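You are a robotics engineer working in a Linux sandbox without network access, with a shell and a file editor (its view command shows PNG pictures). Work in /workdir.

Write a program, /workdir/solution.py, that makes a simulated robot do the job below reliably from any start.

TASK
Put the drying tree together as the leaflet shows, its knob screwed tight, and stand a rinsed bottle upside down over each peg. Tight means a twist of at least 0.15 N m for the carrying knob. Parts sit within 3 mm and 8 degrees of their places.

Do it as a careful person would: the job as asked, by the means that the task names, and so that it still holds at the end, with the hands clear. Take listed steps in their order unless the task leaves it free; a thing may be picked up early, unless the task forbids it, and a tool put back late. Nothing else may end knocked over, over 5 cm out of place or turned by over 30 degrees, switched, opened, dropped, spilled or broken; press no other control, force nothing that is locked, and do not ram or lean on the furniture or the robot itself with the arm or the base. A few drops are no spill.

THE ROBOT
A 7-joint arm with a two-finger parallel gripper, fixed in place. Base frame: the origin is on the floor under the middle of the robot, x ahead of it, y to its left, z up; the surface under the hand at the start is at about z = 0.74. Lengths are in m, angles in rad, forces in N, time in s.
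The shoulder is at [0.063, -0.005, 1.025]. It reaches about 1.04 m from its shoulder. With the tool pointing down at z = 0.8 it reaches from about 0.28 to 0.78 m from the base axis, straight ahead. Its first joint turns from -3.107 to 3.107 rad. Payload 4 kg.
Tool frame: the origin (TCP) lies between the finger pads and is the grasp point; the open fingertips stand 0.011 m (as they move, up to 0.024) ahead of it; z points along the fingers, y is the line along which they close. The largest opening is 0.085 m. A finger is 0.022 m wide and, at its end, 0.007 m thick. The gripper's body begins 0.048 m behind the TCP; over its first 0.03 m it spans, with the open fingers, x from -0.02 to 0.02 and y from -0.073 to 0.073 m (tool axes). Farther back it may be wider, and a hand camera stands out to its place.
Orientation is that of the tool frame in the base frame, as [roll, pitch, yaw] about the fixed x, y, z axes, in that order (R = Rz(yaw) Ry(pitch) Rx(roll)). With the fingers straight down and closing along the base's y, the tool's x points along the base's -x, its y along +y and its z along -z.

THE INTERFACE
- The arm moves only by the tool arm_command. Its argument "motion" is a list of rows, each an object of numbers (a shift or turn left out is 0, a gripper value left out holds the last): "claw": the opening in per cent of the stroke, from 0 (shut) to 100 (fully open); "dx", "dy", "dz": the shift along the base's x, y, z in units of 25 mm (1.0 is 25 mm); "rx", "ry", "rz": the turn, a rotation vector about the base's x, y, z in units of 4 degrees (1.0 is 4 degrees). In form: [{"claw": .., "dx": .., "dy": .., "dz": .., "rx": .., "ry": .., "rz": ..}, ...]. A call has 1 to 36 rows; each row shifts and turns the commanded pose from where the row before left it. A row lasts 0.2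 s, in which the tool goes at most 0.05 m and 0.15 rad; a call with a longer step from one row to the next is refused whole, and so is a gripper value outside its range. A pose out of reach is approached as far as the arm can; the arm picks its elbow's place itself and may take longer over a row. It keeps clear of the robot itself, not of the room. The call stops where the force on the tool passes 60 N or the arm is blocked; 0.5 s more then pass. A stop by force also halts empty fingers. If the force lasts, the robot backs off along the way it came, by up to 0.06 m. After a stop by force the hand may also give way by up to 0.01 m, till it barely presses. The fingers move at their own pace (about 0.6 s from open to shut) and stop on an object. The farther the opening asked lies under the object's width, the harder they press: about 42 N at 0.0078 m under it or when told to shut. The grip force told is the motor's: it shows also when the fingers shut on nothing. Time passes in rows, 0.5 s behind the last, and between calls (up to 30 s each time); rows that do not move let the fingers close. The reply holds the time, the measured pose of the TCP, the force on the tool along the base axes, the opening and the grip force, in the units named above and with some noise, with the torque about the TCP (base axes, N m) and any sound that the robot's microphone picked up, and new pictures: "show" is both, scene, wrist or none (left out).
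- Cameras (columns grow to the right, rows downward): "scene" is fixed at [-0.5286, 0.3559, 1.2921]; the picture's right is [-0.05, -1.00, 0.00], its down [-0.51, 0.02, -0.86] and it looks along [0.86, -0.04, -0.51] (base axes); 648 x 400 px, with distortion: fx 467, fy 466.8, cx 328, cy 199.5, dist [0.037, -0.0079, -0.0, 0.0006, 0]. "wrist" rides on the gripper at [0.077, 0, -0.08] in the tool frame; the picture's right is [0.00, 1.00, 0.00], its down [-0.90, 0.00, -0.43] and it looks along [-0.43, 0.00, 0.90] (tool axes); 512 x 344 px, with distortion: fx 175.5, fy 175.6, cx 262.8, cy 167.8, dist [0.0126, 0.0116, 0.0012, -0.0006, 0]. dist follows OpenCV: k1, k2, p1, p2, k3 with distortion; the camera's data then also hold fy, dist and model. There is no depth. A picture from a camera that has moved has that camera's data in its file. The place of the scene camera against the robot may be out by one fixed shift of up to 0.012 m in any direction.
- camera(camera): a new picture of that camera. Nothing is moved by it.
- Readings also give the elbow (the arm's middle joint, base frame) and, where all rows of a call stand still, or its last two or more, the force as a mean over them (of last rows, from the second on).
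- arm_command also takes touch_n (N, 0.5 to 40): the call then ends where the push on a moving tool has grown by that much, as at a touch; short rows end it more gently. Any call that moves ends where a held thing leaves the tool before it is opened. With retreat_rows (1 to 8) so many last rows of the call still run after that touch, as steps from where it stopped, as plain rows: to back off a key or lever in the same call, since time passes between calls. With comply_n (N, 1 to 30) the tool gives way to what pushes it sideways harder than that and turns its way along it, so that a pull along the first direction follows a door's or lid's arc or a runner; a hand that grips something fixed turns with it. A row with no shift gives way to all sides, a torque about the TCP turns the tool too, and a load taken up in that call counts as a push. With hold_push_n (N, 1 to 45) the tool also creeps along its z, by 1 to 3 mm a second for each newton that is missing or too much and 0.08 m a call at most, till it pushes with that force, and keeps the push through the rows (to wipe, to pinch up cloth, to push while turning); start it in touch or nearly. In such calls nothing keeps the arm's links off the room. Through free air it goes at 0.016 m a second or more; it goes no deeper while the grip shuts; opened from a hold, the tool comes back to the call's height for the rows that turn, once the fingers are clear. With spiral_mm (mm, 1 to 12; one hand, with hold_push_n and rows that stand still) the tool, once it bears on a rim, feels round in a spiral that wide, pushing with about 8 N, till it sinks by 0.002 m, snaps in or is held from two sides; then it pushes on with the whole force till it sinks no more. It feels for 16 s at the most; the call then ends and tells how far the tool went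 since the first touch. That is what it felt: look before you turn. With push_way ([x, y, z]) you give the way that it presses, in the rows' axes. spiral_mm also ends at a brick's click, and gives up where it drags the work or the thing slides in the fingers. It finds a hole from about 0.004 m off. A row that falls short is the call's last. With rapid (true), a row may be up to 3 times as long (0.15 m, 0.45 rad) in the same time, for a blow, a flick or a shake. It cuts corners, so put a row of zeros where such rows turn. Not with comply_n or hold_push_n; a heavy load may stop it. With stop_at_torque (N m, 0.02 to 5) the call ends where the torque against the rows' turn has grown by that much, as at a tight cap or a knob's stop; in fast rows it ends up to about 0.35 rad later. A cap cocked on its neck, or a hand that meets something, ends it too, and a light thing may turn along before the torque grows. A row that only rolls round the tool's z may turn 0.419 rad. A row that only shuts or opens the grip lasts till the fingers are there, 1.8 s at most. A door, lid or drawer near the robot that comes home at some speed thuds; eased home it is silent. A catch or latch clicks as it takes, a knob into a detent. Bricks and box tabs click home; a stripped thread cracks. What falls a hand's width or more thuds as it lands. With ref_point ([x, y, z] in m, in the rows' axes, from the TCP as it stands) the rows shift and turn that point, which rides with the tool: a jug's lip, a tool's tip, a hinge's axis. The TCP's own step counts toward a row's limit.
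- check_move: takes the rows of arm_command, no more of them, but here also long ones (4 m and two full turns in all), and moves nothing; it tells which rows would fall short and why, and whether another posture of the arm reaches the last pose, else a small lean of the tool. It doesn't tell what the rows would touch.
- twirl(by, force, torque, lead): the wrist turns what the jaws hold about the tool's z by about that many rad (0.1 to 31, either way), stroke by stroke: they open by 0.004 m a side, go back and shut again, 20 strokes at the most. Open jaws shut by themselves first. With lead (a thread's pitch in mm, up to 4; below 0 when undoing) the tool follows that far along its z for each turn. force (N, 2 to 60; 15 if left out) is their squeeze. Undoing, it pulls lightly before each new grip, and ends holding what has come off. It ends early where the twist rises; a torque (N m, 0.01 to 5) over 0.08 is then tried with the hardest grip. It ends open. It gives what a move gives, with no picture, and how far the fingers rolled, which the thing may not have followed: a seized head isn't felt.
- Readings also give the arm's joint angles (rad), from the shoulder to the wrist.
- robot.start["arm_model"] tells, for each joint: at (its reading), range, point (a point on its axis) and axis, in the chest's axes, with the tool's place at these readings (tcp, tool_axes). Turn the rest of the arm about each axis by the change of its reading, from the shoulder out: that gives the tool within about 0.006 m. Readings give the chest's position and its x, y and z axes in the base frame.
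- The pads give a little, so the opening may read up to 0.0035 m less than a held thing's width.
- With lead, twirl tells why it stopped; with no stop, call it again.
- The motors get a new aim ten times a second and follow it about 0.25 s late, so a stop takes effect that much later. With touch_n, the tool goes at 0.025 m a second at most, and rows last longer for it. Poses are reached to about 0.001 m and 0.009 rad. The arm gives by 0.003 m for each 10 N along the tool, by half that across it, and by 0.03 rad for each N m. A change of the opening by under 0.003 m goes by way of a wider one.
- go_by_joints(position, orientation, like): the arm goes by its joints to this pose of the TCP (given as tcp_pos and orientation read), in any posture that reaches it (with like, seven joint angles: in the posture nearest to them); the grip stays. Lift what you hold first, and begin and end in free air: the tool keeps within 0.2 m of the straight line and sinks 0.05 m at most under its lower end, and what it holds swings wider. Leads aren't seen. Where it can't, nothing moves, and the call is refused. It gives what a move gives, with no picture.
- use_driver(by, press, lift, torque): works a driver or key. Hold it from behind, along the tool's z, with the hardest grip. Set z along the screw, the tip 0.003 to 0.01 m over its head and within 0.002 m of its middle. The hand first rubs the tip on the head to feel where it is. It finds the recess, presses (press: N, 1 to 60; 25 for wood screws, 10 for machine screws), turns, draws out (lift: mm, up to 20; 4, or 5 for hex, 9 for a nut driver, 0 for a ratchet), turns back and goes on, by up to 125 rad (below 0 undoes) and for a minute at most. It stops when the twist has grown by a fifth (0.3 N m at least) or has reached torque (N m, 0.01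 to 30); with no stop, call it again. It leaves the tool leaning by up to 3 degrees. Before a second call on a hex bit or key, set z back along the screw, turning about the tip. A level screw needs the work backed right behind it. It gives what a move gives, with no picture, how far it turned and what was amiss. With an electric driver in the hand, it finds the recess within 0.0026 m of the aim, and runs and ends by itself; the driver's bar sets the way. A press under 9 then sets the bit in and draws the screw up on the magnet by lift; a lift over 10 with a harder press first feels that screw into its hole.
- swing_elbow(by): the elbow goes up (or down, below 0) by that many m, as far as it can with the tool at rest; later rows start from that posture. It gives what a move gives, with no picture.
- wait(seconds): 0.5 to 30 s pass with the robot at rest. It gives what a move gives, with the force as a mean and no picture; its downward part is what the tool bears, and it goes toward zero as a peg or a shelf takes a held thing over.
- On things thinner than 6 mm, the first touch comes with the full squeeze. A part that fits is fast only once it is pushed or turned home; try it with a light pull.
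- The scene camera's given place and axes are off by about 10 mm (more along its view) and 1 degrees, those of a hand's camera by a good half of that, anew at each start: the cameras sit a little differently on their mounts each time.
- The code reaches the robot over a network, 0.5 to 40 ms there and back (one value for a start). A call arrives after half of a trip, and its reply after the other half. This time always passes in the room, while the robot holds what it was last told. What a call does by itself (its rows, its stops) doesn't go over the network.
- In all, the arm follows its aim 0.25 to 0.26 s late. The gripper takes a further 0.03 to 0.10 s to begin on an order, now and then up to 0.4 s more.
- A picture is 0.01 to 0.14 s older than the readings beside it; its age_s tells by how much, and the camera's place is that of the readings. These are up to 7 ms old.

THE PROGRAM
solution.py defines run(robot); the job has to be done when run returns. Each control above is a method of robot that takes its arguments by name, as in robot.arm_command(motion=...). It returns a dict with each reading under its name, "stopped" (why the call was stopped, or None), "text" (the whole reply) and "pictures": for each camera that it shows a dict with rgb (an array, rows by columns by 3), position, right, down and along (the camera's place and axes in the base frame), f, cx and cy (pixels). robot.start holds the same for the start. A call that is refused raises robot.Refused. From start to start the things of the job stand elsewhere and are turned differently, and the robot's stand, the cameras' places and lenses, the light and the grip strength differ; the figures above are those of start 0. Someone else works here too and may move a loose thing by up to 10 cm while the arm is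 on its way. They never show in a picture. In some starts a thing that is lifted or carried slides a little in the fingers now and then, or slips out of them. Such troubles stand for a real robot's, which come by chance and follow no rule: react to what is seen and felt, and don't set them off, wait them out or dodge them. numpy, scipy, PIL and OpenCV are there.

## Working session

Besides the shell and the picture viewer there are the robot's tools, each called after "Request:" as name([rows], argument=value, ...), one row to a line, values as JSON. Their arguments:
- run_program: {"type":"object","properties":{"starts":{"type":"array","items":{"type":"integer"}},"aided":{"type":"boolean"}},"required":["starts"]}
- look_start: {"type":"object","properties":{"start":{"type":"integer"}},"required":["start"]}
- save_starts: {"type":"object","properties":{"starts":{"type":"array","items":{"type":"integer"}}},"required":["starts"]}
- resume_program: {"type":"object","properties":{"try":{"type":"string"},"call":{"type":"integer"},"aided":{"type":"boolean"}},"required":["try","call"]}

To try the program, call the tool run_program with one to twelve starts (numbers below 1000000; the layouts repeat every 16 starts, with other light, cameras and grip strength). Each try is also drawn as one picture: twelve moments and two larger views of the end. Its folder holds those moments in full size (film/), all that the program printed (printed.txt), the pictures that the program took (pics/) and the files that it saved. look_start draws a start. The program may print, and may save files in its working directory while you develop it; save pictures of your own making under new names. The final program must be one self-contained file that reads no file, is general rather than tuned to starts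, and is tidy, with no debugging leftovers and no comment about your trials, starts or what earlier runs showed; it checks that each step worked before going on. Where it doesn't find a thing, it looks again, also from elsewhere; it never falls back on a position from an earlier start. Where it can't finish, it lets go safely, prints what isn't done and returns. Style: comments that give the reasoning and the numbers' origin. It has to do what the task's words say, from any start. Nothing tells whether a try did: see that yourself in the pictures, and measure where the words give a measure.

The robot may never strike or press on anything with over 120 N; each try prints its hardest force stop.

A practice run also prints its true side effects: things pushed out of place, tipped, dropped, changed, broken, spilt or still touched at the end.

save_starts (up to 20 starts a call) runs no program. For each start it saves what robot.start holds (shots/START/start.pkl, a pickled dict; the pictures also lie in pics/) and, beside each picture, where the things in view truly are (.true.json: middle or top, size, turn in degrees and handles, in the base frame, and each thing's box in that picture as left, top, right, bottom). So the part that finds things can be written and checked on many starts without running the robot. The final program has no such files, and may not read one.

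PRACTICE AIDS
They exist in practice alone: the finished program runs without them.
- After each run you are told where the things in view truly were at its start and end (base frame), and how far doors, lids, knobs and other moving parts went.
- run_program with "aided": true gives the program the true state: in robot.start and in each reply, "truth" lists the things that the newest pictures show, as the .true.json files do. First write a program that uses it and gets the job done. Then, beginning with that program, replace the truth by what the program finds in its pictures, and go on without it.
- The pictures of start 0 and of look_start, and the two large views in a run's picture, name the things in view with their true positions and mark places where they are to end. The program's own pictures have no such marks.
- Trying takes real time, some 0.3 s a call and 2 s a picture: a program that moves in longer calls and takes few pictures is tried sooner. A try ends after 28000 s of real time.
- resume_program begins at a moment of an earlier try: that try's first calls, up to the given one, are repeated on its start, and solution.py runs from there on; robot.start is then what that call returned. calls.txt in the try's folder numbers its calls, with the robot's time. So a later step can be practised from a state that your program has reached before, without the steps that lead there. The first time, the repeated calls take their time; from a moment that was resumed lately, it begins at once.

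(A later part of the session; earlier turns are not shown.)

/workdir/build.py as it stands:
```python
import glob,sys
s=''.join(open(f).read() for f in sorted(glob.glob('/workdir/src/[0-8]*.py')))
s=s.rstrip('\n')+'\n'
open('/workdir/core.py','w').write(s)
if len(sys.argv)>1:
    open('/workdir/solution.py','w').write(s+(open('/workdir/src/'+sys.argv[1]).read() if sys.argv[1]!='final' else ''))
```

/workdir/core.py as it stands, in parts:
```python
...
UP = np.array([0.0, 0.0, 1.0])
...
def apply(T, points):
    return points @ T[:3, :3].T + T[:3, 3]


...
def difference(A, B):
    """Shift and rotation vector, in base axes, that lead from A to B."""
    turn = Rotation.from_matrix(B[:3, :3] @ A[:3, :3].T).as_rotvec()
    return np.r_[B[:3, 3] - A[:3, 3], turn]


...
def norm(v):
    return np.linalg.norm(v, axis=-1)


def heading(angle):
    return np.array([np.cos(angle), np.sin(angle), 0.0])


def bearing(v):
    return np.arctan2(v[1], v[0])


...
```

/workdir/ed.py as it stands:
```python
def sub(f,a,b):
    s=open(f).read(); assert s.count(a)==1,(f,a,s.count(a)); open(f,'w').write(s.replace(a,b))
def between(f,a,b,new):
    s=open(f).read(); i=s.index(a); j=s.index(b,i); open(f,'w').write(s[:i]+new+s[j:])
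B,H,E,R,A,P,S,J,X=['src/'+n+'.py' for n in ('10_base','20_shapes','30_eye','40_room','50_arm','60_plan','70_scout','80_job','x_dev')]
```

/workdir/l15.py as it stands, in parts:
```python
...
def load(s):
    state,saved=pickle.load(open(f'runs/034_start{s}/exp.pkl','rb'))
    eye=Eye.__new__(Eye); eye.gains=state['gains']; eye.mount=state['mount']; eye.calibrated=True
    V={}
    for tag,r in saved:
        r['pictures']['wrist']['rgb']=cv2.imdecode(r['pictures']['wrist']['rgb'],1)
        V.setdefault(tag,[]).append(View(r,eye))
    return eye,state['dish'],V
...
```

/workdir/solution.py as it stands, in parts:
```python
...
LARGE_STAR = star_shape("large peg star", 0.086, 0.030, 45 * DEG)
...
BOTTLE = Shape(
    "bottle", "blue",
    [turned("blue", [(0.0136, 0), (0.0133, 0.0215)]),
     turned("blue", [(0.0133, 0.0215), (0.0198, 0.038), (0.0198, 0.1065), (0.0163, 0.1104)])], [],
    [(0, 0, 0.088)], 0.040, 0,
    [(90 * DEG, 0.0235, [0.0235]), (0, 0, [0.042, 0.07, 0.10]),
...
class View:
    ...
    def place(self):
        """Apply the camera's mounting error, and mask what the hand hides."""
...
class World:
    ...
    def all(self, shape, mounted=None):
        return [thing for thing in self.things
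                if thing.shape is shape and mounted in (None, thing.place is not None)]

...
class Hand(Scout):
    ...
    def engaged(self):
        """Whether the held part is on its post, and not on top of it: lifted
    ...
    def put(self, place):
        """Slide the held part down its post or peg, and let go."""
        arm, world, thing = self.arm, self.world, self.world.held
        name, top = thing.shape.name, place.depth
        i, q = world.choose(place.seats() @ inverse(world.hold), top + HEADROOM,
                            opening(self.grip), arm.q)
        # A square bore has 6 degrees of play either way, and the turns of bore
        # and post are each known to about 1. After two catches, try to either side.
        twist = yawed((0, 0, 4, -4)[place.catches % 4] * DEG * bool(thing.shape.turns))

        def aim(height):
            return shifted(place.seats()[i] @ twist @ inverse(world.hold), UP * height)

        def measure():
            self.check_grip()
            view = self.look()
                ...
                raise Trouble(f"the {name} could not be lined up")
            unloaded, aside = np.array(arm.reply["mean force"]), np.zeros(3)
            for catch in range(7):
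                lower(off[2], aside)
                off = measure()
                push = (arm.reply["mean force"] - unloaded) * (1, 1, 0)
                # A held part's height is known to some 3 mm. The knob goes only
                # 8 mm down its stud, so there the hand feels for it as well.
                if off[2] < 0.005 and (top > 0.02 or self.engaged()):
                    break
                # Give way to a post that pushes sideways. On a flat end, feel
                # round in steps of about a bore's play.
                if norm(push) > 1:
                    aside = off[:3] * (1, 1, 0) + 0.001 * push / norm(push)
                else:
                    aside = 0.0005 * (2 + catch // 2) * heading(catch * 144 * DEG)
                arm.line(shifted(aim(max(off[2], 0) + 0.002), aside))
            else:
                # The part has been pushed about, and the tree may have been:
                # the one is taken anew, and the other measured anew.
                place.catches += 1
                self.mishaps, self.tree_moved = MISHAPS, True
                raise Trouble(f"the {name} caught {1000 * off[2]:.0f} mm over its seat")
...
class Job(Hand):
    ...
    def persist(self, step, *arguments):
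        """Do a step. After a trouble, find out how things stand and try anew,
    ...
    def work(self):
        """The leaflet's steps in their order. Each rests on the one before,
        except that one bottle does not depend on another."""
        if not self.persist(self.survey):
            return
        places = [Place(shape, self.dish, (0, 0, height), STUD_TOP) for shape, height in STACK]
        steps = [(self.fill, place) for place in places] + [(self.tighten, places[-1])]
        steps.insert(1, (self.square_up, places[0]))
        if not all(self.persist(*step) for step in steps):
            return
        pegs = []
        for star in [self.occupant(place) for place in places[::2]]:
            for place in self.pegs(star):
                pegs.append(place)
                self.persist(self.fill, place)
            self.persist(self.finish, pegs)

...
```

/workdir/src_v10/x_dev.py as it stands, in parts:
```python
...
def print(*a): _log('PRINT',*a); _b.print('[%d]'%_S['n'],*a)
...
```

```bash
cd /workdir && cat src/70_scout.py
```

```text
# --------------------------------------------------------------------------
# Getting about and looking round
# --------------------------------------------------------------------------

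# How well a pose is known before a fit: shift x, y, z, then turn about them.
STANDING = (FREE, FREE, 1e-4, 1e-4, 1e-4, FREE)  # flat on the bench
LYING = (FREE, FREE, 0.001, 1e-4, 1e-4, FREE)  # level, on the bench or in a tray
RESTING = (FREE, FREE, 0.005, 0.1, 0.1, FREE)  # perhaps on a rim or another part
SEEN = (0.01, 0.01, 0.001, 0.008, 0.008, 0.2)  # found before; may have been nudged
SEATED = (0.0007, 0.0007, 0.0005, 0.008, 0.008, 0.04)  # within a bore's play
PEGGED = (0.002, 0.002, 0.0005, 0.008, 0.008, 0.04)  # within a bottle's play on its peg
VIEWING = 0.28  # tool height for looking round: the fingers clear the finished tree
CLEAR = 0.35  # a tool height above all that stands on the bench
TOUCH = 3  # N; the least that stands clear of the force reading's noise


class Scout:
    """Moves the hand through free air, and keeps the world up to date."""

    def __init__(self, robot):
        self.arm = Arm(robot)
        self.eye = Eye(robot.start["pictures"]["wrist"]["rgb"])
        self.world = World(Chain(robot.start))
        self.things = self.world.things
        self.dish = None
        self.tree_moved = False
        self.knocks = 0
        self.unsure_near = None  # where things may no longer be as they were seen
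        self.overviews = []  # the latest pictures of wide stretches of the bench

    def travel(self, goal, T):
        """Go to the tool pose T, in the posture goal, by a free route."""
        arm = self.arm
        if norm(difference(arm.T, T)[:3]) < 0.02 and abs(goal - arm.q).max() < 0.3:
            arm.line(T)
            return
        way = self.world.route(arm.q, goal, arm.width)
        # In legs short enough for the arm to go straight from joints to joints.
        stops = [q for a, b in itertools.pairwise(way) if abs(b - a).max() > 1e-6
                 for q in np.linspace(a, b, 2 + int(abs(b - a)[:6].max() / 0.9))[1:]]
        for q in stops:
            self.leg(q, T if q is stops[-1] else None)

    def leg(self, q, T=None, splits=2):
        """Go straight in the joints to q. The robot may find no way for a long
        leg and yet one for each half of it."""
        arm, chain = self.arm, self.world.chain
        came_from = arm.T, arm.q
        try:
            arm.by_joints(chain.forward(q[None])[0][0] if T is None else T, q)
        except Refusal:
            if splits == 0:
                raise
            self.leg((arm.q + q) / 2, None, splits - 1)
            self.leg(q, T, splits - 1)
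        except Knock:
            # Back the way it came, and never again to where the hand would
            # have been 60 mm farther on.
            self.knocks += 1
            rest = q - arm.q
            ahead = chain.forward(arm.q[None] + rest * 0.06 / max(norm(rest * LEVER), 0.06))[0][0]
            self.world.unseen.append((*apply(ahead, np.outer((0, -0.2), UP)), 0.04))
            arm.by_joints(*came_from)
            raise

    def rise(self, height):
        """Straight up to this height over the bench, if the tool is lower."""
        arm = self.arm
        if arm.T[2, 3] < TABLE + height:
            arm.line(shifted(arm.T, UP * (TABLE + height - arm.T[2, 3])), step=0.014)

    def look(self):
        view, held = View(self.arm.picture(), self.eye), self.world.held
        if held:
            held.T = view.tool @ self.world.hold
            view.behind_load = view.cover(self.dish, [held]) < 1
        return view

    def look_from(self, point, side, tilt=0.0):
        """A picture from about this place, or none if the hand cannot go there."""
        options = [(hand_pose(point + UP * up + self.world.room.back * back, side + turn, tilt),
                    10 * (up + abs(back)) + abs(turn))
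                   for up in (0, 0.04) for back in (0, -0.05, 0.05) for turn in (0, -0.4, 0.4)]
        poses, costs = map(np.array, zip(*options))
        try:
            i, q = self.world.choose(poses, 0, self.arm.width, self.arm.q, costs)
            self.travel(q, poses[i])
        except Refusal:
            return []
        return [self.look()]

    def sides(self, point, turns):
        """Stations over a point, the camera turned by these angles from the
        bench's back, in the order that suits the wrist."""
        sense = np.sign(self.arm.q[6]) * DEG
        return [(point, bearing(self.world.room.back) + sense * turn) for turn in turns]

    def match(self, thing, views):
        """View.match, over several pictures."""
        counts, shares = np.transpose([view.match(thing, self.things) for view in views])
        return counts.sum(), counts @ shares / max(counts.sum(), 1)

    def refit(self, thing, views, spread):
        """Fit a thing to edges up to 10 px off, and to near ones only, since a
        sleeve's dark bore can draw its outline off. The closer fit stays."""
        was, fits = thing.T, []
        for reaches in ((10, 6, 3, 2), (4, 3, 2)):
            thing.T = was
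            self.eye.fit([(thing, views, spread)], self.things, reaches, creases=False)
            fits.append((sum(view.closeness(thing, self.things) for view in views), thing.T))
        thing.T = max(fits, key=lambda fit: fit[0])[1]

    def agrees(self, thing, view, share=0.7):
        count, found = view.match(thing, self.things)
        return count >= 20 and found >= share

    def look_round(self):
        """Pictures to all sides from where the hand starts, which is known to
        be free. It draws in, since the camera stands 0.11 m out from it, and
        keeps off the robot's mast on the left."""
        arm, shoulder = self.arm, self.world.chain.shoulder
        views = [self.look()]
        self.rise(CLEAR)
        out = min(bearing(arm.T[:3, 3] - shoulder), 65 * DEG)
        point = (shoulder + 0.42 * heading(out)) * (1, 1, 0) + UP * (TABLE + CLEAR)
        for turn in np.sign(arm.q[6]) * np.array([90, 0, -90]) * DEG:
            arm.line(hand_pose(point, out + turn, 20 * DEG * (turn == 0)))
            views.append(self.look())
        return views

    def look_along(self, views, from_end, height):
        """Add a picture from so far from the bench's right end, and map the
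        room anew: what has not been seen counts as blocked."""
        room = self.world.room = Room(views)
        spot = room.spot(room.ends[1] - from_end, 0.19, height)
        views += self.look_from(spot, bearing(room.back), 15 * DEG)
        self.world.room = Room(views)

    def viewing(self):
        """The tool's height for looking round; a load hangs up to 0.1 m lower."""
        return VIEWING + 0.1 * bool(self.world.held)

    def stations(self, near):
        """Places to look from, all over the bench, the nearest to a point first."""
        room = self.world.room
        alongs = np.arange(room.ends[1] - 0.18, room.ends[0] + 0.1, -0.22)
        ahead = bearing(room.back)
        places = [(room.spot(along, depth, self.viewing()), ahead + turn * DEG, tilt * DEG)
                  for along in alongs
                  for depth, turn, tilt in ((0.18, 0, 15), (0.14, 80, 0), (0.22, -80, 0))]
        return sorted(places, key=lambda place: norm(place[0][:2] - near[:2]))

    def find_dish(self, views):
        """Find the dish and measure it from several sides. The first time,
        that also tells how the camera sits on the hand."""
        room, known = self.world.room, self.eye.calibrated
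        near = (self.dish if known else self.arm).T[:3, 3]
        for station in self.stations(near)[:8]:
            # Others move a thing by 0.1 m at most.
            places = [at for at in room.round_patches(views) if not known or norm(at - near) < 0.15]
            if places:
                if self.dish is None:
                    self.dish = Thing(DISH, pose(places[0]))
                    self.things.append(self.dish)
                self.move_tree(shifted(self.dish.T, places[0] - self.dish.T[:3, 3]))
                views = self.circle_dish()
                if len(views) >= 3 and self.measure_dish(views):
                    self.tree_moved = False
                    if self.post_in_view():
                        self.measure_post()
                    return views
            views = views[-1:] + self.look_from(*station)
        raise Trouble("the drip dish was not found")

    def post_in_view(self):
        return len(self.tree()) == 1 and not self.world.held

    def circle_dish(self):
        """Steps of 67.5 degrees spread the views evenly over the post's faces,
        so that they do not bias its turn. The fingers stay 27 mm over it."""
        room, place = self.world.room, self.dish.T[:3, 3]
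        height = 0.2 if self.post_in_view() else self.viewing()
        stations = self.sides(place + UP * height, (101, 34, -34, -101))
        if not self.eye.calibrated:  # the camera's own turn shows only from off the post's axis
            stations += [(place + UP * VIEWING + 0.04 * room.back + along * room.right,
                          bearing(room.back), 15 * DEG) for along in (0.2, -0.17)]
        return [view for station in stations for view in self.look_from(*station)]

    def measure_post(self):
        """Each degree of error in the post's turn moves the outer pegs by
        1.5 mm. So look straight down on its end, from 60 mm over it: the
        camera is 77 mm out from the TCP and 80 mm behind it."""
        stations = self.sides(apply(self.dish.T, UP * (POST_TOP - 0.02)), (101, 34, -34, -101))
        views = [view for point, side in stations
                 for view in self.look_from(point - 0.077 * heading(side), side)]
        if len(views) >= 3:
            self.dish.T = trued(self.dish.T, views)

    def refind_dish(self):
        """Rise clear of the tree, wherever it is now, and look for it."""
        was = self.dish.T
        self.rise(self.viewing())
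        stations = self.sides(was[:3, 3] + UP * self.viewing(), (90, -90))
        try:
            self.find_dish([view for station in stations for view in self.look_from(*station)])
        except Trouble:
            self.move_tree(was)
            raise

    def tree(self):
        return [self.dish] + [thing for thing in self.things if thing.place]

    def move_tree(self, T):
        """The dish has the pose T; what is on it has gone along."""
        move = T @ inverse(self.dish.T)
        for thing in self.tree():
            thing.T = move @ thing.T

    def fit_tree(self, views, spread, reaches, **options):
        was = self.dish.T
        self.eye.fit([(self.dish, views, spread)], self.things, reaches, **options)
        found, self.dish.T = self.dish.T, was
        self.move_tree(found)

    def measure_dish(self, views):
        first = not self.eye.calibrated
        self.fit_tree(views, STANDING, (14, 10, 6, 4, 3), mount=first, creases=False)
        counts, shares = np.transpose([view.match(self.dish, self.things) for view in views])
        found = np.sum(counts >= 20) >= 3 and shares[counts >= 20].min() >= 0.6
        if first:
            self.eye.calibrated, self.eye.mount = found, self.eye.mount if found else np.eye(4)
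            for view in views:
                view.place()
        if found:
            if self.post_in_view():
                self.dish.T = squared(self.dish.T, POST_TOP, views[:4])
            else:
                self.eye.fit_turn(self.tree(), views, self.things)
            self.fit_tree(views, (*STANDING[:5], 0.05), (4, 3, 2, 2), mount=first)
            self.fit_stars(views)
        return found

    def fit_stars(self, views):
        stars = [thing for thing in self.tree() if thing.shape.paint == "green"]
        for star in stars:
            self.eye.fit([(star, views, SEATED)], self.things, (7, 4, 2, 2), creases=False)
        return stars

    def see_tree(self, *views):
        """Refit the dish and the stars on it, and see that they have not moved.
        If they had, hardly any of their outline would lie on an edge."""
        before = {thing: thing.T for thing in self.tree()}
        self.fit_tree(views, (0.002, 0.002, 1e-4, 1e-4, 1e-4, 1e-4), (6, 4, 2, 2))
        marks = [self.dish] + self.fit_stars(views)
        counts, shares = np.transpose([self.match(thing, views) for thing in marks])
        shift = norm(self.dish.T[:3, 3] - before[self.dish][:3, 3])
        share = counts @ shares / max(counts.sum(), 1)
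        # At a slant, 1 mm of error in height makes 3 mm in distance. Such a
        # picture only serves as a check.
        slanted = views[0].tool[2, 2] > -np.cos(40 * DEG)
        if counts.sum() < 40 or share < 0.6 or slanted:
            for thing, T in before.items():
                thing.T = T
        if counts.sum() >= 40 and (share < 0.35 or shift > 0.005):
            self.tree_moved = True
            raise Trouble("the dish is no longer where it was")

    def missing(self):
        return [shape for shape, count in KIT if len(self.world.all(shape)) < count]

    def detect(self, views):
        """Add the missing parts that two or more of these pictures agree on.
        A print on a leaflet is flat and small, and the other kit's parts have
        other outlines, so these fail."""
        for shape in self.missing():
            guesses = [(score, T, view) for view in views for score, T in view.guesses(shape)]
            for _, T, view in sorted(guesses, key=lambda guess: -guess[0])[:50]:
                thing = Thing(shape, T)
                if shape in self.missing() and self.could_be(thing):
                    if self.confirm(thing, view, views) and self.could_be(thing):
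                        self.things.append(thing)

    def could_be(self, thing):
        """On the bench, and not where one of its kind is known to be?"""
        return self.world.room.on_bench(thing.middle(), -0.01) and all(
            norm(other.middle() - thing.middle()) > 0.028 for other in self.world.all(thing.shape))

    def confirm(self, thing, view, views):
        """Fit a guess from one picture to the others."""
        fits = []
        # A footprint hardly tells end from end.
        for thing.T in [thing.T, thing.reversed()] if thing.lies() else [thing.T]:
            self.eye.fit([(thing, [view], RESTING)], self.things, (8, 5, 3), creases=False)
            if not self.agrees(thing, view, 0.5):
                continue
            seen_in = sorted(views, key=lambda v: -v.match(thing, self.things)[0])[:4]
            self.refit(thing, seen_in, RESTING)
            good = [v for v in seen_in if self.agrees(thing, v)]
            # A strip of white paper or floor can have four fifths of a lying
            # sleeve's outline, in the odd picture.
            strip = thing.shape is SLEEVE and thing.lies()
            if len(good) >= 2 and not (strip and self.match(thing, seen_in)[1] < 0.8):
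                fits.append((sum(v.closeness(thing, self.things) for v in good), thing.T, good))
        if fits:
            _, thing.T, good = max(fits, key=lambda fit: fit[0])
            self.settle(thing, good)
        return bool(fits)

    def settle(self, thing, views):
        """Height and lean are measured poorly. So a part that seems to rest
        nearly flat is taken to do just that, unless it fits worse by a tenth."""
        was, share, axis = thing.T, self.match(thing, views)[1], thing.T[:3, 2]
        for tilt, height, _ in thing.shape.rests:
            if abs(lean(was) - tilt) < 8 * DEG:
                flat = np.cos(tilt) * UP + np.sin(tilt) * heading(bearing(axis))
                lift = UP * (TABLE + height - was[2, 3])
                thing.T = nudged(was, np.r_[lift, np.cross(axis, flat)])
                self.refit(thing, views, LYING if tilt == 90 * DEG else STANDING)
                if self.match(thing, views)[1] < share - 0.1:
                    thing.T = was

    def review(self, views):
        """Strike off the loose parts that these pictures should show and do
        not. If they have only been nudged, they are found again at once."""
        for thing in [thing for thing in self.things if thing not in self.tree()]:
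            counts, shares = np.transpose([view.match(thing, self.things) for view in views])
            if np.sum(counts >= 30) >= 2 and shares[counts >= 30].max() < 0.65:
                self.things.remove(thing)

    def search(self, near, views=(), most=9):
        """Look near a point, and farther for as long as a part is missing."""
        views, self.unsure_near = list(views), None
        for station in self.stations(near)[:most]:
            fresh = self.look_from(*station) if len(views) < 3 or self.missing() else []
            views += fresh
            if fresh and len(views) >= 3:
                self.review(views[-3:])
                self.detect(views[-8:])
        self.overviews = (self.overviews + views)[-16:]

    def survey(self):
        """Find the bench, the dish and all the parts."""
        self.arm.claw(STROKE)
        views = self.look_round()
        for from_end in (0.55, 0.25):
            self.look_along(views, from_end, CLEAR)
        views += self.find_dish(views)
        for view in views:
            view.place()
        for from_end in (0.88, 0.16):
            self.look_along(views, from_end, VIEWING)
        self.detect(views[-8:])
        self.search(self.dish.T[:3, 3], views)

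    def track(self, thing, views, spread=SEEN, least=0.6):
        """Refit a thing in new pictures. Tells whether it is still about there."""
        was = thing.T
        self.refit(thing, views, spread)
        count, share = self.match(thing, views)
        if count < 12 or share < least:
            thing.T = was
        return thing.T is not was

    def lose(self, thing, why):
        """Strike a part off; it will be looked for anew."""
        self.things.remove(thing)
        self.unsure_near = thing.middle()
        raise Trouble(f"the {thing.shape.name} {why}")
```

```bash
cd /workdir && python3 build.py && cat > l24.py <<'EOF'
import pickle,glob,numpy as np
from core import *
np.set_printoptions(precision=2,suppress=True,linewidth=160)
rows=[]
for f in sorted(glob.glob('runs/040_start*/exp.pkl')):
    log=pickle.load(open(f,'rb'))
    fins=[e for e in log if e['kind']=='fin']
    rels=[e for e in log if e['kind']=='rel']
    print(f,len(rels),len(fins))
    for n,e in enumerate(log):
        if e['kind']!='rel': continue
        # last release for this place before the next fin
        later=[x for x in log[n+1:]]
        nxt=next((x for x in later if x['kind']=='fin' or x['id']==e['id']),None)
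        if nxt is None or nxt['kind']!='fin' or e['id'] not in nxt['got']: continue
        Tm,seat=nxt['got'][e['id']]
        T=e['tool']@e['hold']
        out=(e['seat'][:3,3]-e['dish'][:3,3])*(1,1,0); out/=norm(out)
        tan=np.cross(UP,out)
        toolx=e['tool'][:3,0]; tooly=e['tool'][:3,1]; toolz=e['tool'][:3,2]
        mouth=(T[:3,3]-e['seat'][:3,3])*1000
        mid=(apply(T,UP*.055)-apply(e['seat'],UP*.055))*1000
        got=(apply(Tm,UP*.055)-apply(seat,UP*.055))*1000
        tilt=np.degrees(np.arccos(-toolz[2]))
        ty=heading(bearing(tooly)); tx=np.cross(ty,UP)*np.sign(np.cross(ty,UP)@(toolx if tilt<45 else toolz))
        rows.append(np.r_[mouth@tx,mouth@ty,mid@tx,mid@ty,got@tx,got@ty,tilt,got@out,got@tan,mouth@out,mouth@tan,mouth[2]])
        print('  mouth',rows[-1][:2],'mid',rows[-1][2:4],'got',rows[-1][4:6],'tilt %.0f'%tilt,'z %.1f'%mouth[2], 'rad/tan',rows[-1][7:9])
R=np.array(rows)
print(R.mean(0),R.std(0))
for a,b in ((0,4),(1,5),(2,4),(3,5)):
    print(a,b,np.corrcoef(R[:,a],R[:,b])[0,1])
EOF
python3 l24.py
```

```text
runs/040_start600006/exp.pkl 8 2
  mouth [-0.38  0.79] mid [-0.43  0.57] got [0.52 0.3 ] tilt 91 z -0.5 rad/tan [-0.47 -0.36]
  mouth [-1.15  0.67] mid [-0.89  0.57] got [-0.43  1.19] tilt 80 z 1.0 rad/tan [ 0.42 -1.19]
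  mouth [ 0.65 -0.18] mid [ 0.65 -0.08] got [ 1.5 -0.3] tilt 80 z -0.5 rad/tan [-0.67  1.37]
  mouth [1.73 0.54] mid [0.98 0.83] got [-0.44  1.21] tilt 62 z 1.7 rad/tan [-0.04 -1.29]
  mouth [-0.59 -0.85] mid [-0.68 -0.15] got [0.03 0.92] tilt 62 z 0.3 rad/tan [0.04 0.92]
  mouth [0.5  0.94] mid [0.47 0.83] got [0.32 1.05] tilt 70 z 0.3 rad/tan [ 0.75 -0.79]
  mouth [-0.14 -1.72] mid [ 0.09 -1.39] got [ 1.35 -1.13] tilt 70 z 1.6 rad/tan [-1.76  0.1 ]
  mouth [ 1.05 -0.28] mid [ 0.77 -0.41] got [ 0.72 -1.16] tilt 70 z 0.5 rad/tan [-0.57  1.24]
runs/040_start600007/exp.pkl 8 2
  mouth [ 0.66 -0.12] mid [ 0.97 -0.1 ] got [1.59 0.15] tilt 80 z -0.2 rad/tan [-0.91  1.32]
  mouth [ 0.38 -0.41] mid [ 0.85 -0.25] got [ 0.79 -0.06] tilt 80 z 0.7 rad/tan [-0.44 -0.65]
  mouth [-0.47  0.54] mid [-0.32  0.23] got [-0.87  0.69] tilt 80 z 0.4 rad/tan [ 0.54 -0.97]
  mouth [0.67 0.33] mid [0.45 0.07] got [0.62 1.19] tilt 70 z -0.2 rad/tan [-0.62 -1.19]
  mouth [ 1.81 -0.54] mid [ 1.3  -0.37] got [ 1.58 -0.3 ] tilt 63 z 0.3 rad/tan [ 1.21 -1.06]
  mouth [-0.35  0.47] mid [-0.22  0.35] got [0.92 1.17] tilt 80 z 0.0 rad/tan [ 0.38 -1.44]
  mouth [-0.78  0.55] mid [-0.48  0.6 ] got [1.07 0.68] tilt 70 z -0.3 rad/tan [-1.26  0.11]
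  mouth [-0.56 -0.01] mid [-0.49  0.04] got [-0.23  0.25] tilt 62 z 0.4 rad/tan [ 0.34 -0.06]
runs/040_start600015/exp.pkl 9 3
  mouth [ 0.47 -1.36] mid [ 0.4  -0.99] got [ 1.24 -1.49] tilt 63 z -0.3 rad/tan [0.89 1.72]
  mouth [ 0.68 -0.52] mid [ 0.63 -0.42] got [ 1.25 -0.84] tilt 62 z 0.1 rad/tan [0.1 1.5]
  mouth [-0.57  1.24] mid [-0.58  1.04] got [-0.11  1.08] tilt 55 z 0.3 rad/tan [ 0.52 -0.95]
  mouth [-0.64 -0.59] mid [-0.61 -0.22] got [ 0.07 -0.7 ] tilt 62 z -0.4 rad/tan [0.02 0.7 ]
  mouth [ 0.26 -1.4 ] mid [ 0.13 -0.99] got [ 0.37 -0.37] tilt 55 z 0.2 rad/tan [ 0.5  -0.14]
  mouth [-0.72 -0.76] mid [-0.3  -0.17] got [ 0.64 -1.44] tilt 55 z -0.6 rad/tan [0.36 1.53]
  mouth [-0.3  -0.68] mid [-0.09 -0.9 ] got [-0.49 -1.83] tilt 55 z -0.1 rad/tan [0.49 1.83]
  mouth [-0.47 -0.12] mid [-0.2  -0.24] got [-0.61  0.6 ] tilt 1 z -0.1 rad/tan [0.6  0.61]
runs/040_start610008/exp.pkl 8 2
  mouth [-0.28  0.27] mid [0.23 0.07] got [1.64 0.46] tilt 80 z -0.4 rad/tan [-1.23 -1.19]
  mouth [-1.03 -0.01] mid [-0.9  -0.21] got [ 0.07 -0.09] tilt 70 z 1.2 rad/tan [-0.08  0.08]
  mouth [-1.06  0.1 ] mid [-0.89  0.5 ] got [-1.1  -0.29] tilt 70 z 1.1 rad/tan [ 0.9  -0.69]
  mouth [-0.17  0.81] mid [0.01 0.81] got [1.9  0.51] tilt 61 z 0.8 rad/tan [-1.82  0.75]
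  mouth [-1.69  1.02] mid [-0.91  0.82] got [0.01 1.05] tilt 54 z -0.8 rad/tan [-0.51  0.92]
  mouth [ 0.93 -1.81] mid [ 0.82 -1.94] got [ 0.64 -1.94] tilt 62 z -0.1 rad/tan [-2.    0.41]
  mouth [0.38 0.27] mid [0.25 0.25] got [ 0.44 -0.16] tilt 70 z -0.1 rad/tan [-0.47 -0.02]
  mouth [ 0.95 -0.79] mid [ 0.79 -0.72] got [ 0.41 -1.82] tilt 62 z 0.1 rad/tan [-0.16  1.86]
runs/040_start662345/exp.pkl 10 4
  mouth [ 0.4  -1.62] mid [ 0.3 -1.4] got [-0.2  -1.16] tilt 62 z 0.4 rad/tan [1.1  0.41]
  mouth [1.02 0.79] mid [0.6  0.51] got [1.43 0.94] tilt 63 z 1.3 rad/tan [-0.13 -1.71]
  mouth [0.58 0.45] mid [0.17 0.28] got [-0.91  0.22] tilt 62 z 1.5 rad/tan [ 0.58 -0.73]
  mouth [0.46 0.02] mid [0.51 0.41] got [0.59 1.16] tilt 62 z 1.8 rad/tan [-0.25 -1.27]
  mouth [ 0.77 -0.17] mid [-0.08 -0.13] got [-0.41 -0.17] tilt 55 z 0.3 rad/tan [-0.27 -0.35]
  mouth [1.96 0.37] mid [1.5  0.28] got [ 1.11 -0.18] tilt 55 z 0.6 rad/tan [-0.97  0.57]
  mouth [0.35 0.55] mid [0.23 0.35] got [-0.87 -1.84] tilt 0 z -0.3 rad/tan [ 0.86 -1.84]
  mouth [-0.02  0.99] mid [-0.5   0.68] got [0.48 0.79] tilt 1 z -0.5 rad/tan [ 0.48 -0.79]
runs/040_start717890/exp.pkl 12 6
  mouth [-0.11 -0.49] mid [-0.21 -0.21] got [0.76 1.37] tilt 62 z -0.3 rad/tan [ 0.82 -1.34]
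  mouth [ 0.77 -0.  ] mid [ 0.73 -0.15] got [0.13 0.8 ] tilt 10 z -0.4 rad/tan [ 0.52 -0.62]
  mouth [-1.27 -1.96] mid [-0.85 -1.41] got [-0.36 -1.19] tilt 10 z 0.1 rad/tan [-0.36  1.19]
  mouth [0.42 1.48] mid [0.19 0.97] got [-0.97  0.99] tilt 10 z 0.1 rad/tan [-0.83 -1.11]
  mouth [-1.01  0.41] mid [-0.81  0.37] got [-0.89 -0.23] tilt 62 z -0.6 rad/tan [ 0.64 -0.65]
  mouth [0.63 0.46] mid [0.25 0.27] got [ 0.47 -0.11] tilt 56 z 0.2 rad/tan [-0.14  0.46]
  mouth [-0.12 -0.19] mid [ 0.01 -0.09] got [0.94 1.53] tilt 62 z 0.0 rad/tan [ 0.18 -1.79]
  mouth [-1.06 -0.03] mid [-0.81 -0.04] got [-0.66  0.41] tilt 55 z -0.1 rad/tan [ 0.59 -0.5 ]
[ 0.07 -0.05  0.06 -0.03  0.34  0.04 58.23 -0.04 -0.11 -0.04 -0.01  0.21] [ 0.82  0.81  0.63  0.67  0.8   0.98 21.75  0.77  1.06  0.87  0.76  0.64]
0 4 0.3622915299243332
1 5 0.6507867533318148
2 4 0.49228377224029357
3 5 0.6964219545994537
```

```bash
cd /workdir && cat > l25.py <<'EOF'
import pickle,glob,numpy as np
from core import *
np.set_printoptions(precision=2,suppress=True,linewidth=160)
f=sorted(glob.glob('runs/040_start*/exp.pkl'))
allr={}
for ff in f:
  log=pickle.load(open(ff,'rb'))
  for e in log:
    if e['kind']!='rel': continue
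    prev=None
    if ff==f[0]: print('--')
    n=len(e['trail'])
    for k,(T,R,o) in enumerate(e['trail']):
        d=difference(T,R)
        mv=difference(prev,T) if prev is not None else np.zeros(6)
        if ff==f[0]: print(' move',mv[:3]*1000,np.degrees(mv[3:]),' err',d[:3]*1000,np.degrees(d[3:]),o)
        allr.setdefault(k-n,[]).append(np.r_[d[:3]*1000,np.degrees(d[3:]),mv[:3]*1000,np.degrees(mv[3:])])
        prev=R
for k in sorted(allr):
    a=np.array(allr[k]); print(k,len(a),'mean',a.mean(0)[:6],'sd',a.std(0)[:6],'corr err~move',np.array([np.corrcoef(a[:,i],a[:,6+i])[0,1] for i in (0,1,3,4,5)]))
EOF
python3 l25.py 2>/dev/null
```

```text
--
 move [0. 0. 0.] [0. 0. 0.]  err [ 0.11 -0.09 -0.46] [-0.14 -0.35 -0.34] {'step': 0.01, 'touch_n': 3}
 move [  0.11   0.   -15.63] [0.11 0.27 0.34]  err [-0.11 -0.3  -0.77] [-0.09  0.19 -0.35] {'step': 0.005, 'touch_n': 3}
 move [ 0.11  0.3  -6.23] [ 0.09 -0.19  0.35]  err [-0.01 -0.    0.23] [-0.09  0.2   0.28] {'step': 0.005, 'touch_n': 3}
 move [  0.01   0.   -13.23] [ 0.09 -0.2  -0.28]  err [0.79 0.4  1.23] [ 0.43 -0.3   0.23] {'step': 0.005, 'touch_n': 3}
 move [ -0.79  -0.4  -26.73] [-0.43  0.3  -0.23]  err [-0.21  0.5  -0.87] [-0.12  0.04 -0.35] {'step': 0.005, 'touch_n': 6}
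 move [ 0.21 -0.5  -3.13] [ 0.12 -0.04  0.35]  err [-0.81  0.3   0.63] [-0.06  0.06  0.23] {'step': 0.001, 'touch_n': 6}
--
 move [0. 0. 0.] [0. 0. 0.]  err [-0.63  0.14  0.03] [-0.18  0.3   0.06] {'step': 0.01, 'touch_n': 3}
 move [  0.58   0.38 -15.54] [ 0.26 -0.31 -0.06]  err [ 0.82 -0.48 -0.96] [ 0.27 -0.23  0.06] {'step': 0.005, 'touch_n': 3}
 move [-0.82  0.48 -6.04] [-0.27  0.23 -0.06]  err [-0.68 -0.38  0.04] [ 0.21 -0.21 -0.  ] {'step': 0.005, 'touch_n': 3}
 move [  0.68   0.38 -13.04] [-0.21  0.21  0.  ]  err [ 1.12  0.22 -0.46] [-0.09  0.14 -0.26] {'step': 0.005, 'touch_n': 3}
 move [ -1.12  -0.22 -25.04] [ 0.09 -0.14  0.26]  err [-0.68  0.62  0.54] [-0.09  0.14 -0.15] {'step': 0.005, 'touch_n': 6}
 move [ 0.68 -0.62 -4.54] [ 0.09 -0.14  0.15]  err [-0.58 -0.38  2.24] [0.03 0.18 0.36] {'step': 0.001, 'touch_n': 6}
--
 move [0. 0. 0.] [0. 0. 0.]  err [ 0.11  0.63 -0.4 ] [0.01 0.23 0.01] {'step': 0.01, 'touch_n': 3}
 move [ -0.51  -0.59 -15.58] [ 0.16 -0.04 -0.01]  err [ 0.31 -0.31  0.08] [-0.17  0.06  0.12] {'step': 0.005, 'touch_n': 3}
 move [-0.31  0.31 -7.08] [ 0.17 -0.06 -0.12]  err [-0.89 -0.21  0.68] [-0.23 -0.06 -0.39] {'step': 0.005, 'touch_n': 3}
 move [  0.89   0.21 -13.68] [0.23 0.06 0.39]  err [ 0.11 -0.31 -0.72] [ 0.33 -0.11  0.04] {'step': 0.005, 'touch_n': 3}
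 move [ -0.11   0.31 -24.78] [-0.33  0.11 -0.04]  err [ 1.01  0.59 -0.42] [-0.14 -0.17  0.08] {'step': 0.005, 'touch_n': 6}
 move [-1.01 -0.59 -3.58] [ 0.14  0.17 -0.08]  err [-0.39  0.69  0.28] [-0.14 -0.17  0.08] {'step': 0.001, 'touch_n': 6}
--
 move [0. 0. 0.] [0. 0. 0.]  err [-0.09 -0.46 -0.68] [-0.1  -0.26 -0.41] {'step': 0.01, 'touch_n': 3}
 move [  0.06   0.62 -15.45] [0.07 0.26 0.41]  err [-1.36  0.48  0.25] [0.01 0.26 0.13] {'step': 0.005, 'touch_n': 3}
 move [ 1.36 -0.48 -7.25] [-0.01 -0.26 -0.13]  err [ 0.64 -0.22  0.45] [-0.02 -0.28  0.15] {'step': 0.005, 'touch_n': 3}
 move [ -0.64   0.22 -13.45] [ 0.02  0.28 -0.15]  err [ 0.04  0.28 -0.15] [ 0.03  0.25 -0.33] {'step': 0.005, 'touch_n': 3}
 move [ -0.04  -0.28 -25.35] [-0.03 -0.25  0.33]  err [ 0.44 -0.22 -0.25] [-0.1   0.3   0.16] {'step': 0.005, 'touch_n': 6}
 move [-0.44  0.22 -3.75] [ 0.1  -0.3  -0.16]  err [-0.06  0.68  2.05] [-0.19 -0.34  0.07] {'step': 0.001, 'touch_n': 6}
--
 move [0. 0. 0.] [0. 0. 0.]  err [ 0.65 -1.4  -0.06] [0.34 0.25 0.03] {'step': 0.01, 'touch_n': 3}
 move [ -0.8    1.46 -16.15] [-0.31 -0.2  -0.03]  err [-1.2   0.64  0.45] [-0.26 -0.22  0.04] {'step': 0.005, 'touch_n': 3}
 move [ 1.2  -0.64 -7.45] [ 0.26  0.22 -0.04]  err [-0.1  -0.16 -0.35] [-0.26 -0.22  0.04] {'step': 0.005, 'touch_n': 3}
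 move [  0.1    0.16 -12.65] [ 0.26  0.22 -0.04]  err [ 0.4   0.34 -0.15] [0.31 0.2  0.03] {'step': 0.005, 'touch_n': 3}
 move [ -0.4   -0.34 -25.35] [-0.31 -0.2  -0.03]  err [-0.2   0.14  0.35] [-0.17  0.29  0.04] {'step': 0.005, 'touch_n': 6}
 move [ 0.2  -0.14 -4.35] [ 0.17 -0.29 -0.04]  err [-0.5  -0.16  1.25] [-0.06 -0.34  0.02] {'step': 0.001, 'touch_n': 6}
--
 move [0. 0. 0.] [0. 0. 0.]  err [-0.73 -0.02 -0.02] [-0.25  0.05  0.  ] {'step': 0.01, 'touch_n': 3}
 move [  0.76   0.14 -16.21] [ 0.3  -0.01 -0.  ]  err [ 0.54 -0.84  0.11] [ 0.15 -0.16  0.1 ] {'step': 0.005, 'touch_n': 3}
 move [-0.54  0.84 -7.11] [-0.15  0.16 -0.1 ]  err [-0.16 -0.04 -0.59] [ 0.15 -0.14 -0.02] {'step': 0.005, 'touch_n': 3}
 move [  0.16   0.04 -12.41] [-0.15  0.14  0.02]  err [ 0.24 -0.14  0.01] [-0.12  0.22  0.15] {'step': 0.005, 'touch_n': 3}
 move [ -0.24   0.14 -25.51] [ 0.12 -0.22 -0.15]  err [ 1.54  0.06 -0.09] [-0.11  0.16  0.04] {'step': 0.005, 'touch_n': 6}
 move [-1.54 -0.06 -3.91] [ 0.11 -0.16 -0.04]  err [-0.76  0.16  1.41] [-0.02  0.04  0.07] {'step': 0.001, 'touch_n': 6}
--
 move [0. 0. 0.] [0. 0. 0.]  err [-0.06 -0.38  0.47] [ 0.14 -0.29  0.38] {'step': 0.01, 'touch_n': 3}
 move [  0.25   0.14 -16.46] [-0.16  0.16 -0.38]  err [-1.45  0.06 -1.04] [-0.37  0.03  0.12] {'step': 0.005, 'touch_n': 3}
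 move [ 1.45 -0.06 -5.96] [ 0.37 -0.03 -0.12]  err [ 1.25 -0.14  0.56] [ 0.14 -0.04 -0.3 ] {'step': 0.005, 'touch_n': 3}
 move [ -1.25   0.14 -13.56] [-0.14  0.04  0.3 ]  err [ 0.05  0.16 -0.34] [ 0.14 -0.04  0.16] {'step': 0.005, 'touch_n': 3}
 move [ -0.05  -0.16 -25.16] [-0.14  0.04 -0.16]  err [ 0.35 -0.14  0.46] [0.19 0.07 0.21] {'step': 0.005, 'touch_n': 6}
 move [-0.35  0.14 -4.46] [-0.19 -0.07 -0.21]  err [-0.05 -0.64  3.06] [-0.14  0.11 -0.03] {'step': 0.001, 'touch_n': 6}
--
 move [0. 0. 0.] [0. 0. 0.]  err [ 0.07 -0.03  0.27] [-0.12  0.03  0.07] {'step': 0.01, 'touch_n': 3}
 move [ -0.04  -0.19 -16.15] [ 0.03 -0.08 -0.07]  err [ 0.44  0.29 -0.45] [-0.04  0.1  -0.27] {'step': 0.005, 'touch_n': 3}
 move [-0.44 -0.29 -6.55] [ 0.04 -0.1   0.27]  err [-0.86 -0.21 -0.55] [-0.05 -0.18 -0.07] {'step': 0.005, 'touch_n': 3}
 move [  0.86   0.21 -12.45] [0.05 0.18 0.07]  err [0.44 0.39 0.55] [0.01 0.03 0.19] {'step': 0.005, 'touch_n': 3}
 move [ -0.44  -0.39 -26.05] [-0.01 -0.03 -0.19]  err [-0.56 -0.81  0.05] [ 0.04 -0.01 -0.37] {'step': 0.005, 'touch_n': 6}
 move [ 0.56  0.81 -4.05] [-0.04  0.01  0.37]  err [0.54 0.69 1.05] [0.15 0.03 0.26] {'step': 0.001, 'touch_n': 6}
-7 7 mean [ 0.4   0.03  0.16  0.01 -0.02 -0.16] sd [0.75 0.63 0.59 0.17 0.17 0.18] corr err~move [nan nan nan nan nan]
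-6 55 mean [-0.06 -0.13 -0.07  0.    0.03  0.  ] sd [0.58 0.57 0.65 0.18 0.19 0.19] corr err~move [ 0.1   0.04  0.    0.26 -0.05]
-5 55 mean [-0.    0.11 -0.29 -0.05  0.01  0.04] sd [0.73 0.58 0.74 0.18 0.19 0.18] corr err~move [0.43 0.68 0.42 0.46 0.26]
-4 55 mean [-0.03 -0.11  0.06 -0.02 -0.04 -0.03] sd [0.73 0.42 0.61 0.18 0.19 0.21] corr err~move [0.51 0.13 0.32 0.24 0.42]
-3 55 mean [ 0.09 -0.02 -0.06  0.03 -0.01  0.01] sd [0.62 0.62 0.68 0.2  0.19 0.21] corr err~move [0.24 0.37 0.59 0.56 0.44]
-2 55 mean [-0.1   0.01  0.06  0.01  0.03 -0.  ] sd [0.92 0.62 0.66 0.16 0.16 0.2 ] corr err~move [ 0.39  0.25  0.23 -0.    0.31]
-1 55 mean [-0.02  0.11  1.17 -0.   -0.02  0.03] sd [0.59 0.57 0.81 0.2  0.18 0.21] corr err~move [0.35 0.45 0.25 0.18 0.4 ]
```

```bash
cd /workdir && python3 - <<'EOF'
from ed import *
sub(J,'''        steps = [(self.fill, place) for place in places] + [(self.tighten, places[-1])]
        steps.insert(1, (self.square_up, places[0]))
        if not all(self.persist(*step) for step in steps):
            return
''','''        for place in places:
            if not self.persist(self.fill, place):
                return
            if place.shape is LARGE_STAR:  # the tree also stands without this
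                self.persist(self.square_up, place)
        if not self.persist(self.tighten, places[-1]):
            return
''')
sub(J,'''                if off[2] < 0.005 and (top > 0.02 or self.engaged()):
                    break
''','''                if off[2] < 0.005 and (top > 0.02 or self.engaged()):
                    # A bottle stays where it is let go of, and each move ends
                    # up to 1.5 mm astray, by chance: it has four goes.
                    if thing.shape is BOTTLE and norm(off[:2]) > 0.0008 and catch < 3:
                        continue
                    break
''')
sub(J,"and post are each known to about 1. After","and post are known to 1 or better. After")
EOF
python3 build.py final && python3 lint.py; awk 'length>100' solution.py; cp -r src src_v11; cp solution.py final_v11.py; wc -l solution.py; cat m36.py; cat m34.py; cat fin.py
```

```text
undefined []
2133 lines
2133 solution.py
import numpy as np
D={
610008:[(317,395,-44),(317,395,-44),(318,395,134),(317,395,-45),(317,395),[(317,482),(319,310),(401,396),(231,394)],[(349,364),(288,425),(287,364),(350,426)]],
620009:[(372,280,-44),(373,280,137),(372,279,-133),(372,279,-132),(372,280),[(287,277),(375,194),(371,364),(458,283)],[(343,247),(404,251),(340,310),(403,313)]],
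630010:[(315,343,-44),(315,343,137),(315,343,-134),(315,343,-43),(315,343),[(312,429),(318,259),(230,339)],[(346,314),(284,374),(285,311),(345,376)]],
640011:[(430,358,-49),(430,359,41),(430,358,40),(430,358,-139),(430,358),[(434,444),(513,353),(344,365),(423,274)],[(403,389),(458,326),(462,387),(396,329)]],
651234:[(402,81,174),(402,81,175),(402,81,-4),(402,81,176),(402,81),[(468,136),(336,25),(346,145),(457,17)],[(358,84),(398,37),(405,126),(445,79)]],
662345:[(372,280,-44),(372,280,140),(373,280,-132),(373,280,-132),(372,280),[(288,273),(380,194),(364,366),(459,286)],[(402,313),(404,250),(340,309),(344,247)]],
673456:[(311,361,-45),(311,360,-133),(311,360,137),(311,361,-43),(311,361),[(307,446),(316,276),(397,365),(225,356)],[(341,393),(345,332),(278,391),(281,329)]],
684567:[(452,360,-46),(452,359,-137),(452,360,-136),(452,360,45),(452,360),[(538,359),(368,361),(451,273),(456,445)],[(484,391),(483,329),(421,392),(422,330)]],
695678:[(344,436,-42),(344,436,138),(345,435,138),(344,436,137),(344,436),[(348,351),(341,522),(429,440),(258,431)],[(376,408),(313,465),(374,469),(313,404)]],
706789:[(416,-15,-92),(416,-15,-91),(415,-15,-1),(416,-15,89),(416,-15),[(476,-77),(356,48),(354,-75),(478,45)],[(459,-15),(418,30),(414,-59),(372,-14)]],
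717890:[(402,81,174),(402,81,175),(402,81,-4),(402,81,175),(402,81),[(468,138),(336,26),(348,146),(458,17)],[(360,84),(398,37),(407,125),(445,80)]],
728901:[(416,-15,-92),(417,-15,-91),(416,-15,-2),(416,-15,88),(416,-15),[(476,-76),(357,47),(355,-75),(479,44)],[(459,-16),(417,30),(415,-59),(371,-14)]],
}
exec(open('m33.py').read().split('}\n',1)[1])
import numpy as np,io,contextlib,sys
A={}
for f in sys.argv[1:]:
    g={}
    with contextlib.redirect_stdout(io.StringIO()): exec(open(f).read(),g)
    A.update(g['D'])
pegs,w=g['pegs'],g['w']
out={k:[] for k in ('lo own','lo nom','up own','up nom')}; tu=[]
for s,(d,L,S,M,K,lo,up) in A.items():
    tu.append((w(L[2]-d[2]),w(M[2]-d[2])))
    for k,c,R,a0,B in (('lo own',L,86,45,lo),('lo nom',d,86,45,lo),('up own',M,44,0,up),('up nom',d,44,0,up)):
        P=pegs(c,c[2],R,a0)
        for b in B:
            p=P[np.linalg.norm(P-b,axis=1).argmin()]; r=(p-c[:2])/R; e=b-p; out[k].append((e@r,e[1]*r[0]-e[0]*r[1]))
for k,v in out.items():
    v=np.array(v); R=86 if 'lo' in k else 44; rv=np.array([2/12,2/12+(R*np.pi/180)**2/12])
    print(k,len(v),'mean radial/tangential',v.mean(0).round(2),'sd without rounding',np.sqrt(np.maximum(v.var(0)-rv,0)).round(2))
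print('star turns to the post: mean',np.mean(tu,0).round(2),'sd without rounding',np.sqrt(np.var(tu,0)-2/12).round(2))
# for each try: last scene frame and the three last wrist pictures taken over the tree
import sys,glob,json,numpy as np
from PIL import Image,ImageDraw
run=sys.argv[1]; rows=[]
for s in sys.argv[2:]:
    d=f'runs/{run}_start{s}'
    P=sorted(glob.glob(d+'/pics/*_wrist.png'),key=lambda f:int(f.split('/')[-1].split('_')[0]))[-4:-1]
    ims=[Image.open(sorted(glob.glob(d+'/film/*.png'))[-1]).convert('RGB').resize((550,344))]+[Image.open(p).convert('RGB').crop((76,0,436,344)) for p in P]
    W=Image.new('RGB',(550+360*3,344)); x=0
    for m in ims: W.paste(m,(x,0)); x+=m.size[0]
    ImageDraw.Draw(W).text((4,4),s,fill=(255,255,0)); rows.append(np.array(W))
Image.fromarray(np.vstack(rows)).save('v_fin.png')
```

Request:
run_program(starts=[717890,662345,600014], aided=true)

```text
start 717890: the program ran to its end; ended at 996 s after 420 calls; force stops 0; side effects: none; picture: runs/041_start717890/film.png
truly, at the start (base frame, m): drip dish middle [0.402, 0.081, 0.821], turned 174.0 degrees; large peg star middle [0.577, 0.461, 0.771], turned 156.0 degrees; spacer sleeve middle [0.581, 0.059, 0.775], turned -7.0 degrees; small peg star middle [0.619, 0.241, 0.771], turned 162.0 degrees; rinsed bottle middle [0.371, 0.469, 0.764], turned -87.0 degrees; rinsed bottle middle [0.375, 0.409, 0.764], turned -87.0 degrees; rinsed bottle middle [0.377, 0.349, 0.764], turned -87.0 degrees; rinsed bottle middle [0.38, 0.289, 0.764], turned -87.0 degrees; rinsed bottle middle [0.376, -0.157, 0.764], turned -72.0 degrees; rinsed bottle middle [0.394, -0.214, 0.764], turned -72.0 degrees; rinsed bottle middle [0.413, -0.271, 0.764], turned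 -72.0 degrees; rinsed bottle middle [0.431, -0.328, 0.764], turned -72.0 degrees; carrying knob middle [0.678, 0.12, 0.774], turned 165.0 degrees; drying tree leaflet middle [0.641, -0.205, 0.873], turned -90.0 degrees; bottle tray middle [0.404, -0.243, 0.747], turned -72.0 degrees
truly, at the end (base frame, m): drip dish middle [0.402, 0.081, 0.821], turned 174.0 degrees; large peg star middle [0.401, 0.082, 0.793], turned 174.0 degrees; spacer sleeve middle [0.402, 0.081, 0.827], turned -4.0 degrees; small peg star middle [0.402, 0.081, 0.893], turned 175.0 degrees; rinsed bottle middle [0.469, 0.135, 0.825], turned -170.0 degrees; rinsed bottle middle [0.335, 0.029, 0.825], turned 1.0 degrees; rinsed bottle middle [0.347, 0.149, 0.825], turned -147.0 degrees; rinsed bottle middle [0.359, 0.085, 0.925], turned -155.0 degrees; rinsed bottle middle [0.399, 0.038, 0.925], turned -13.0 degrees; rinsed bottle middle [0.406, 0.125, 0.925], turned -164.0 degrees; rinsed bottle middle [0.446, 0.079, 0.925], turned 24.0 degrees; rinsed bottle middle [0.455, 0.016, 0.825], turned -1.0 degrees; carrying knob middle [0.402, 0.081, 0.921], turned 109.0 degrees; drying tree leaflet middle [0.641, -0.205, 0.873], turned -90.0 degrees; bottle tray middle [0.404, -0.243, 0.747], turned -72.0 degrees
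Trouble: the large peg star slipped out of the fingers
The tree and its bottles are up.

start 662345: the program ran to its end; ended at 1080 s after 473 calls; force stops 0; side effects: none; picture: runs/041_start662345/film.png
truly, at the start (base frame, m): drip dish middle [0.372, 0.28, 0.821], turned -44.0 degrees; large peg star middle [0.274, 0.641, 0.771], turned -147.0 degrees; spacer sleeve middle [0.53, 0.438, 0.775], turned -129.0 degrees; small peg star middle [0.447, 0.516, 0.771], turned -122.0 degrees; rinsed bottle middle [0.074, 0.543, 0.764], turned -44.0 degrees; rinsed bottle middle [0.117, 0.501, 0.764], turned -44.0 degrees; rinsed bottle middle [0.16, 0.46, 0.764], turned -44.0 degrees; rinsed bottle middle [0.203, 0.418, 0.764], turned -44.0 degrees; rinsed bottle middle [0.486, 0.092, 0.764], turned -38.0 degrees; rinsed bottle middle [0.533, 0.054, 0.764], turned -38.0 degrees; rinsed bottle middle [0.58, 0.017, 0.764], turned -38.0 degrees; rinsed bottle middle [0.627, -0.02, 0.764], turned -38.0 degrees; carrying knob middle [0.541, 0.217, 0.774], turned -52.0 degrees; bottle tray middle [0.139, 0.481, 0.747], turned -44.0 degrees
truly, at the end (base frame, m): drip dish middle [0.372, 0.28, 0.821], turned -44.0 degrees; large peg star middle [0.372, 0.28, 0.793], turned 136.0 degrees; spacer sleeve middle [0.372, 0.28, 0.827], turned -134.0 degrees; small peg star middle [0.373, 0.28, 0.893], turned -135.0 degrees; rinsed bottle middle [0.286, 0.28, 0.825], turned -121.0 degrees; rinsed bottle middle [0.373, 0.196, 0.825], turned 10.0 degrees; rinsed bottle middle [0.404, 0.312, 0.925], turned -27.0 degrees; rinsed bottle middle [0.404, 0.247, 0.925], turned 16.0 degrees; rinsed bottle middle [0.341, 0.311, 0.925], turned -128.0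 degrees; rinsed bottle middle [0.341, 0.248, 0.925], turned 26.0 degrees; rinsed bottle middle [0.371, 0.367, 0.825], turned -120.0 degrees; rinsed bottle middle [0.459, 0.282, 0.825], turned 29.0 degrees; carrying knob middle [0.372, 0.28, 0.921], turned -54.0 degrees; bottle tray middle [0.14, 0.48, 0.747], turned -44.0 degrees
Trouble: the large peg star does not show in the fingers as it should
Trouble: the large peg star does not show in the fingers as it should
The tree and its bottles are up.

start 600014: the program ran to its end; ended at 985 s after 424 calls; force stops 0; side effects: none; picture: runs/041_start600014/film.png
truly, at the start (base frame, m): drip dish middle [0.344, 0.436, 0.821], turned -42.0 degrees; large peg star middle [0.213, 0.833, 0.771], turned 85.0 degrees; spacer sleeve middle [0.642, 0.255, 0.775], turned 78.0 degrees; small peg star middle [0.457, 0.69, 0.771], turned 176.0 degrees; rinsed bottle middle [0.018, 0.72, 0.764], turned -52.0 degrees; rinsed bottle middle [0.055, 0.673, 0.764], turned -52.0 degrees; rinsed bottle middle [0.092, 0.626, 0.764], turned -52.0 degrees; rinsed bottle middle [0.129, 0.579, 0.764], turned -52.0 degrees; rinsed bottle middle [0.473, 0.267, 0.764], turned -50.0 degrees; rinsed bottle middle [0.511, 0.221, 0.764], turned -50.0 degrees; rinsed bottle middle [0.55, 0.175, 0.764], turned -50.0 degrees; rinsed bottle middle [0.588, 0.13, 0.764], turned -50.0 degrees; carrying knob middle [0.579, 0.335, 0.774], turned 26.0 degrees; bottle tray middle [0.531, 0.198, 0.747], turned -50.0 degrees; drying tree leaflet middle [0.704, 0.414, 0.873], turned -45.0 degrees
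truly, at the end (base frame, m): drip dish middle [0.344, 0.436, 0.821], turned -42.0 degrees; large peg star middle [0.345, 0.435, 0.793], turned 138.0 degrees; spacer sleeve middle [0.344, 0.436, 0.827], turned 137.0 degrees; small peg star middle [0.344, 0.436, 0.893], turned 138.0 degrees; rinsed bottle middle [0.349, 0.35, 0.825], turned -8.0 degrees; rinsed bottle middle [0.338, 0.521, 0.825], turned -108.0 degrees; rinsed bottle middle [0.43, 0.44, 0.825], turned 46.0 degrees; rinsed bottle middle [0.257, 0.431, 0.825], turned -119.0 degrees; rinsed bottle middle [0.376, 0.404, 0.925], turned 15.0 degrees; rinsed bottle middle [0.31, 0.464, 0.925], turned -119.0 degrees; rinsed bottle middle [0.372, 0.468, 0.925], turned -43.0 degrees; rinsed bottle middle [0.313, 0.402, 0.925], turned 17.0 degrees; carrying knob middle [0.344, 0.436, 0.921], turned -3.0 degrees; bottle tray middle [0.531, 0.197, 0.747], turned -50.0 degrees
The tree and its bottles are up.
```

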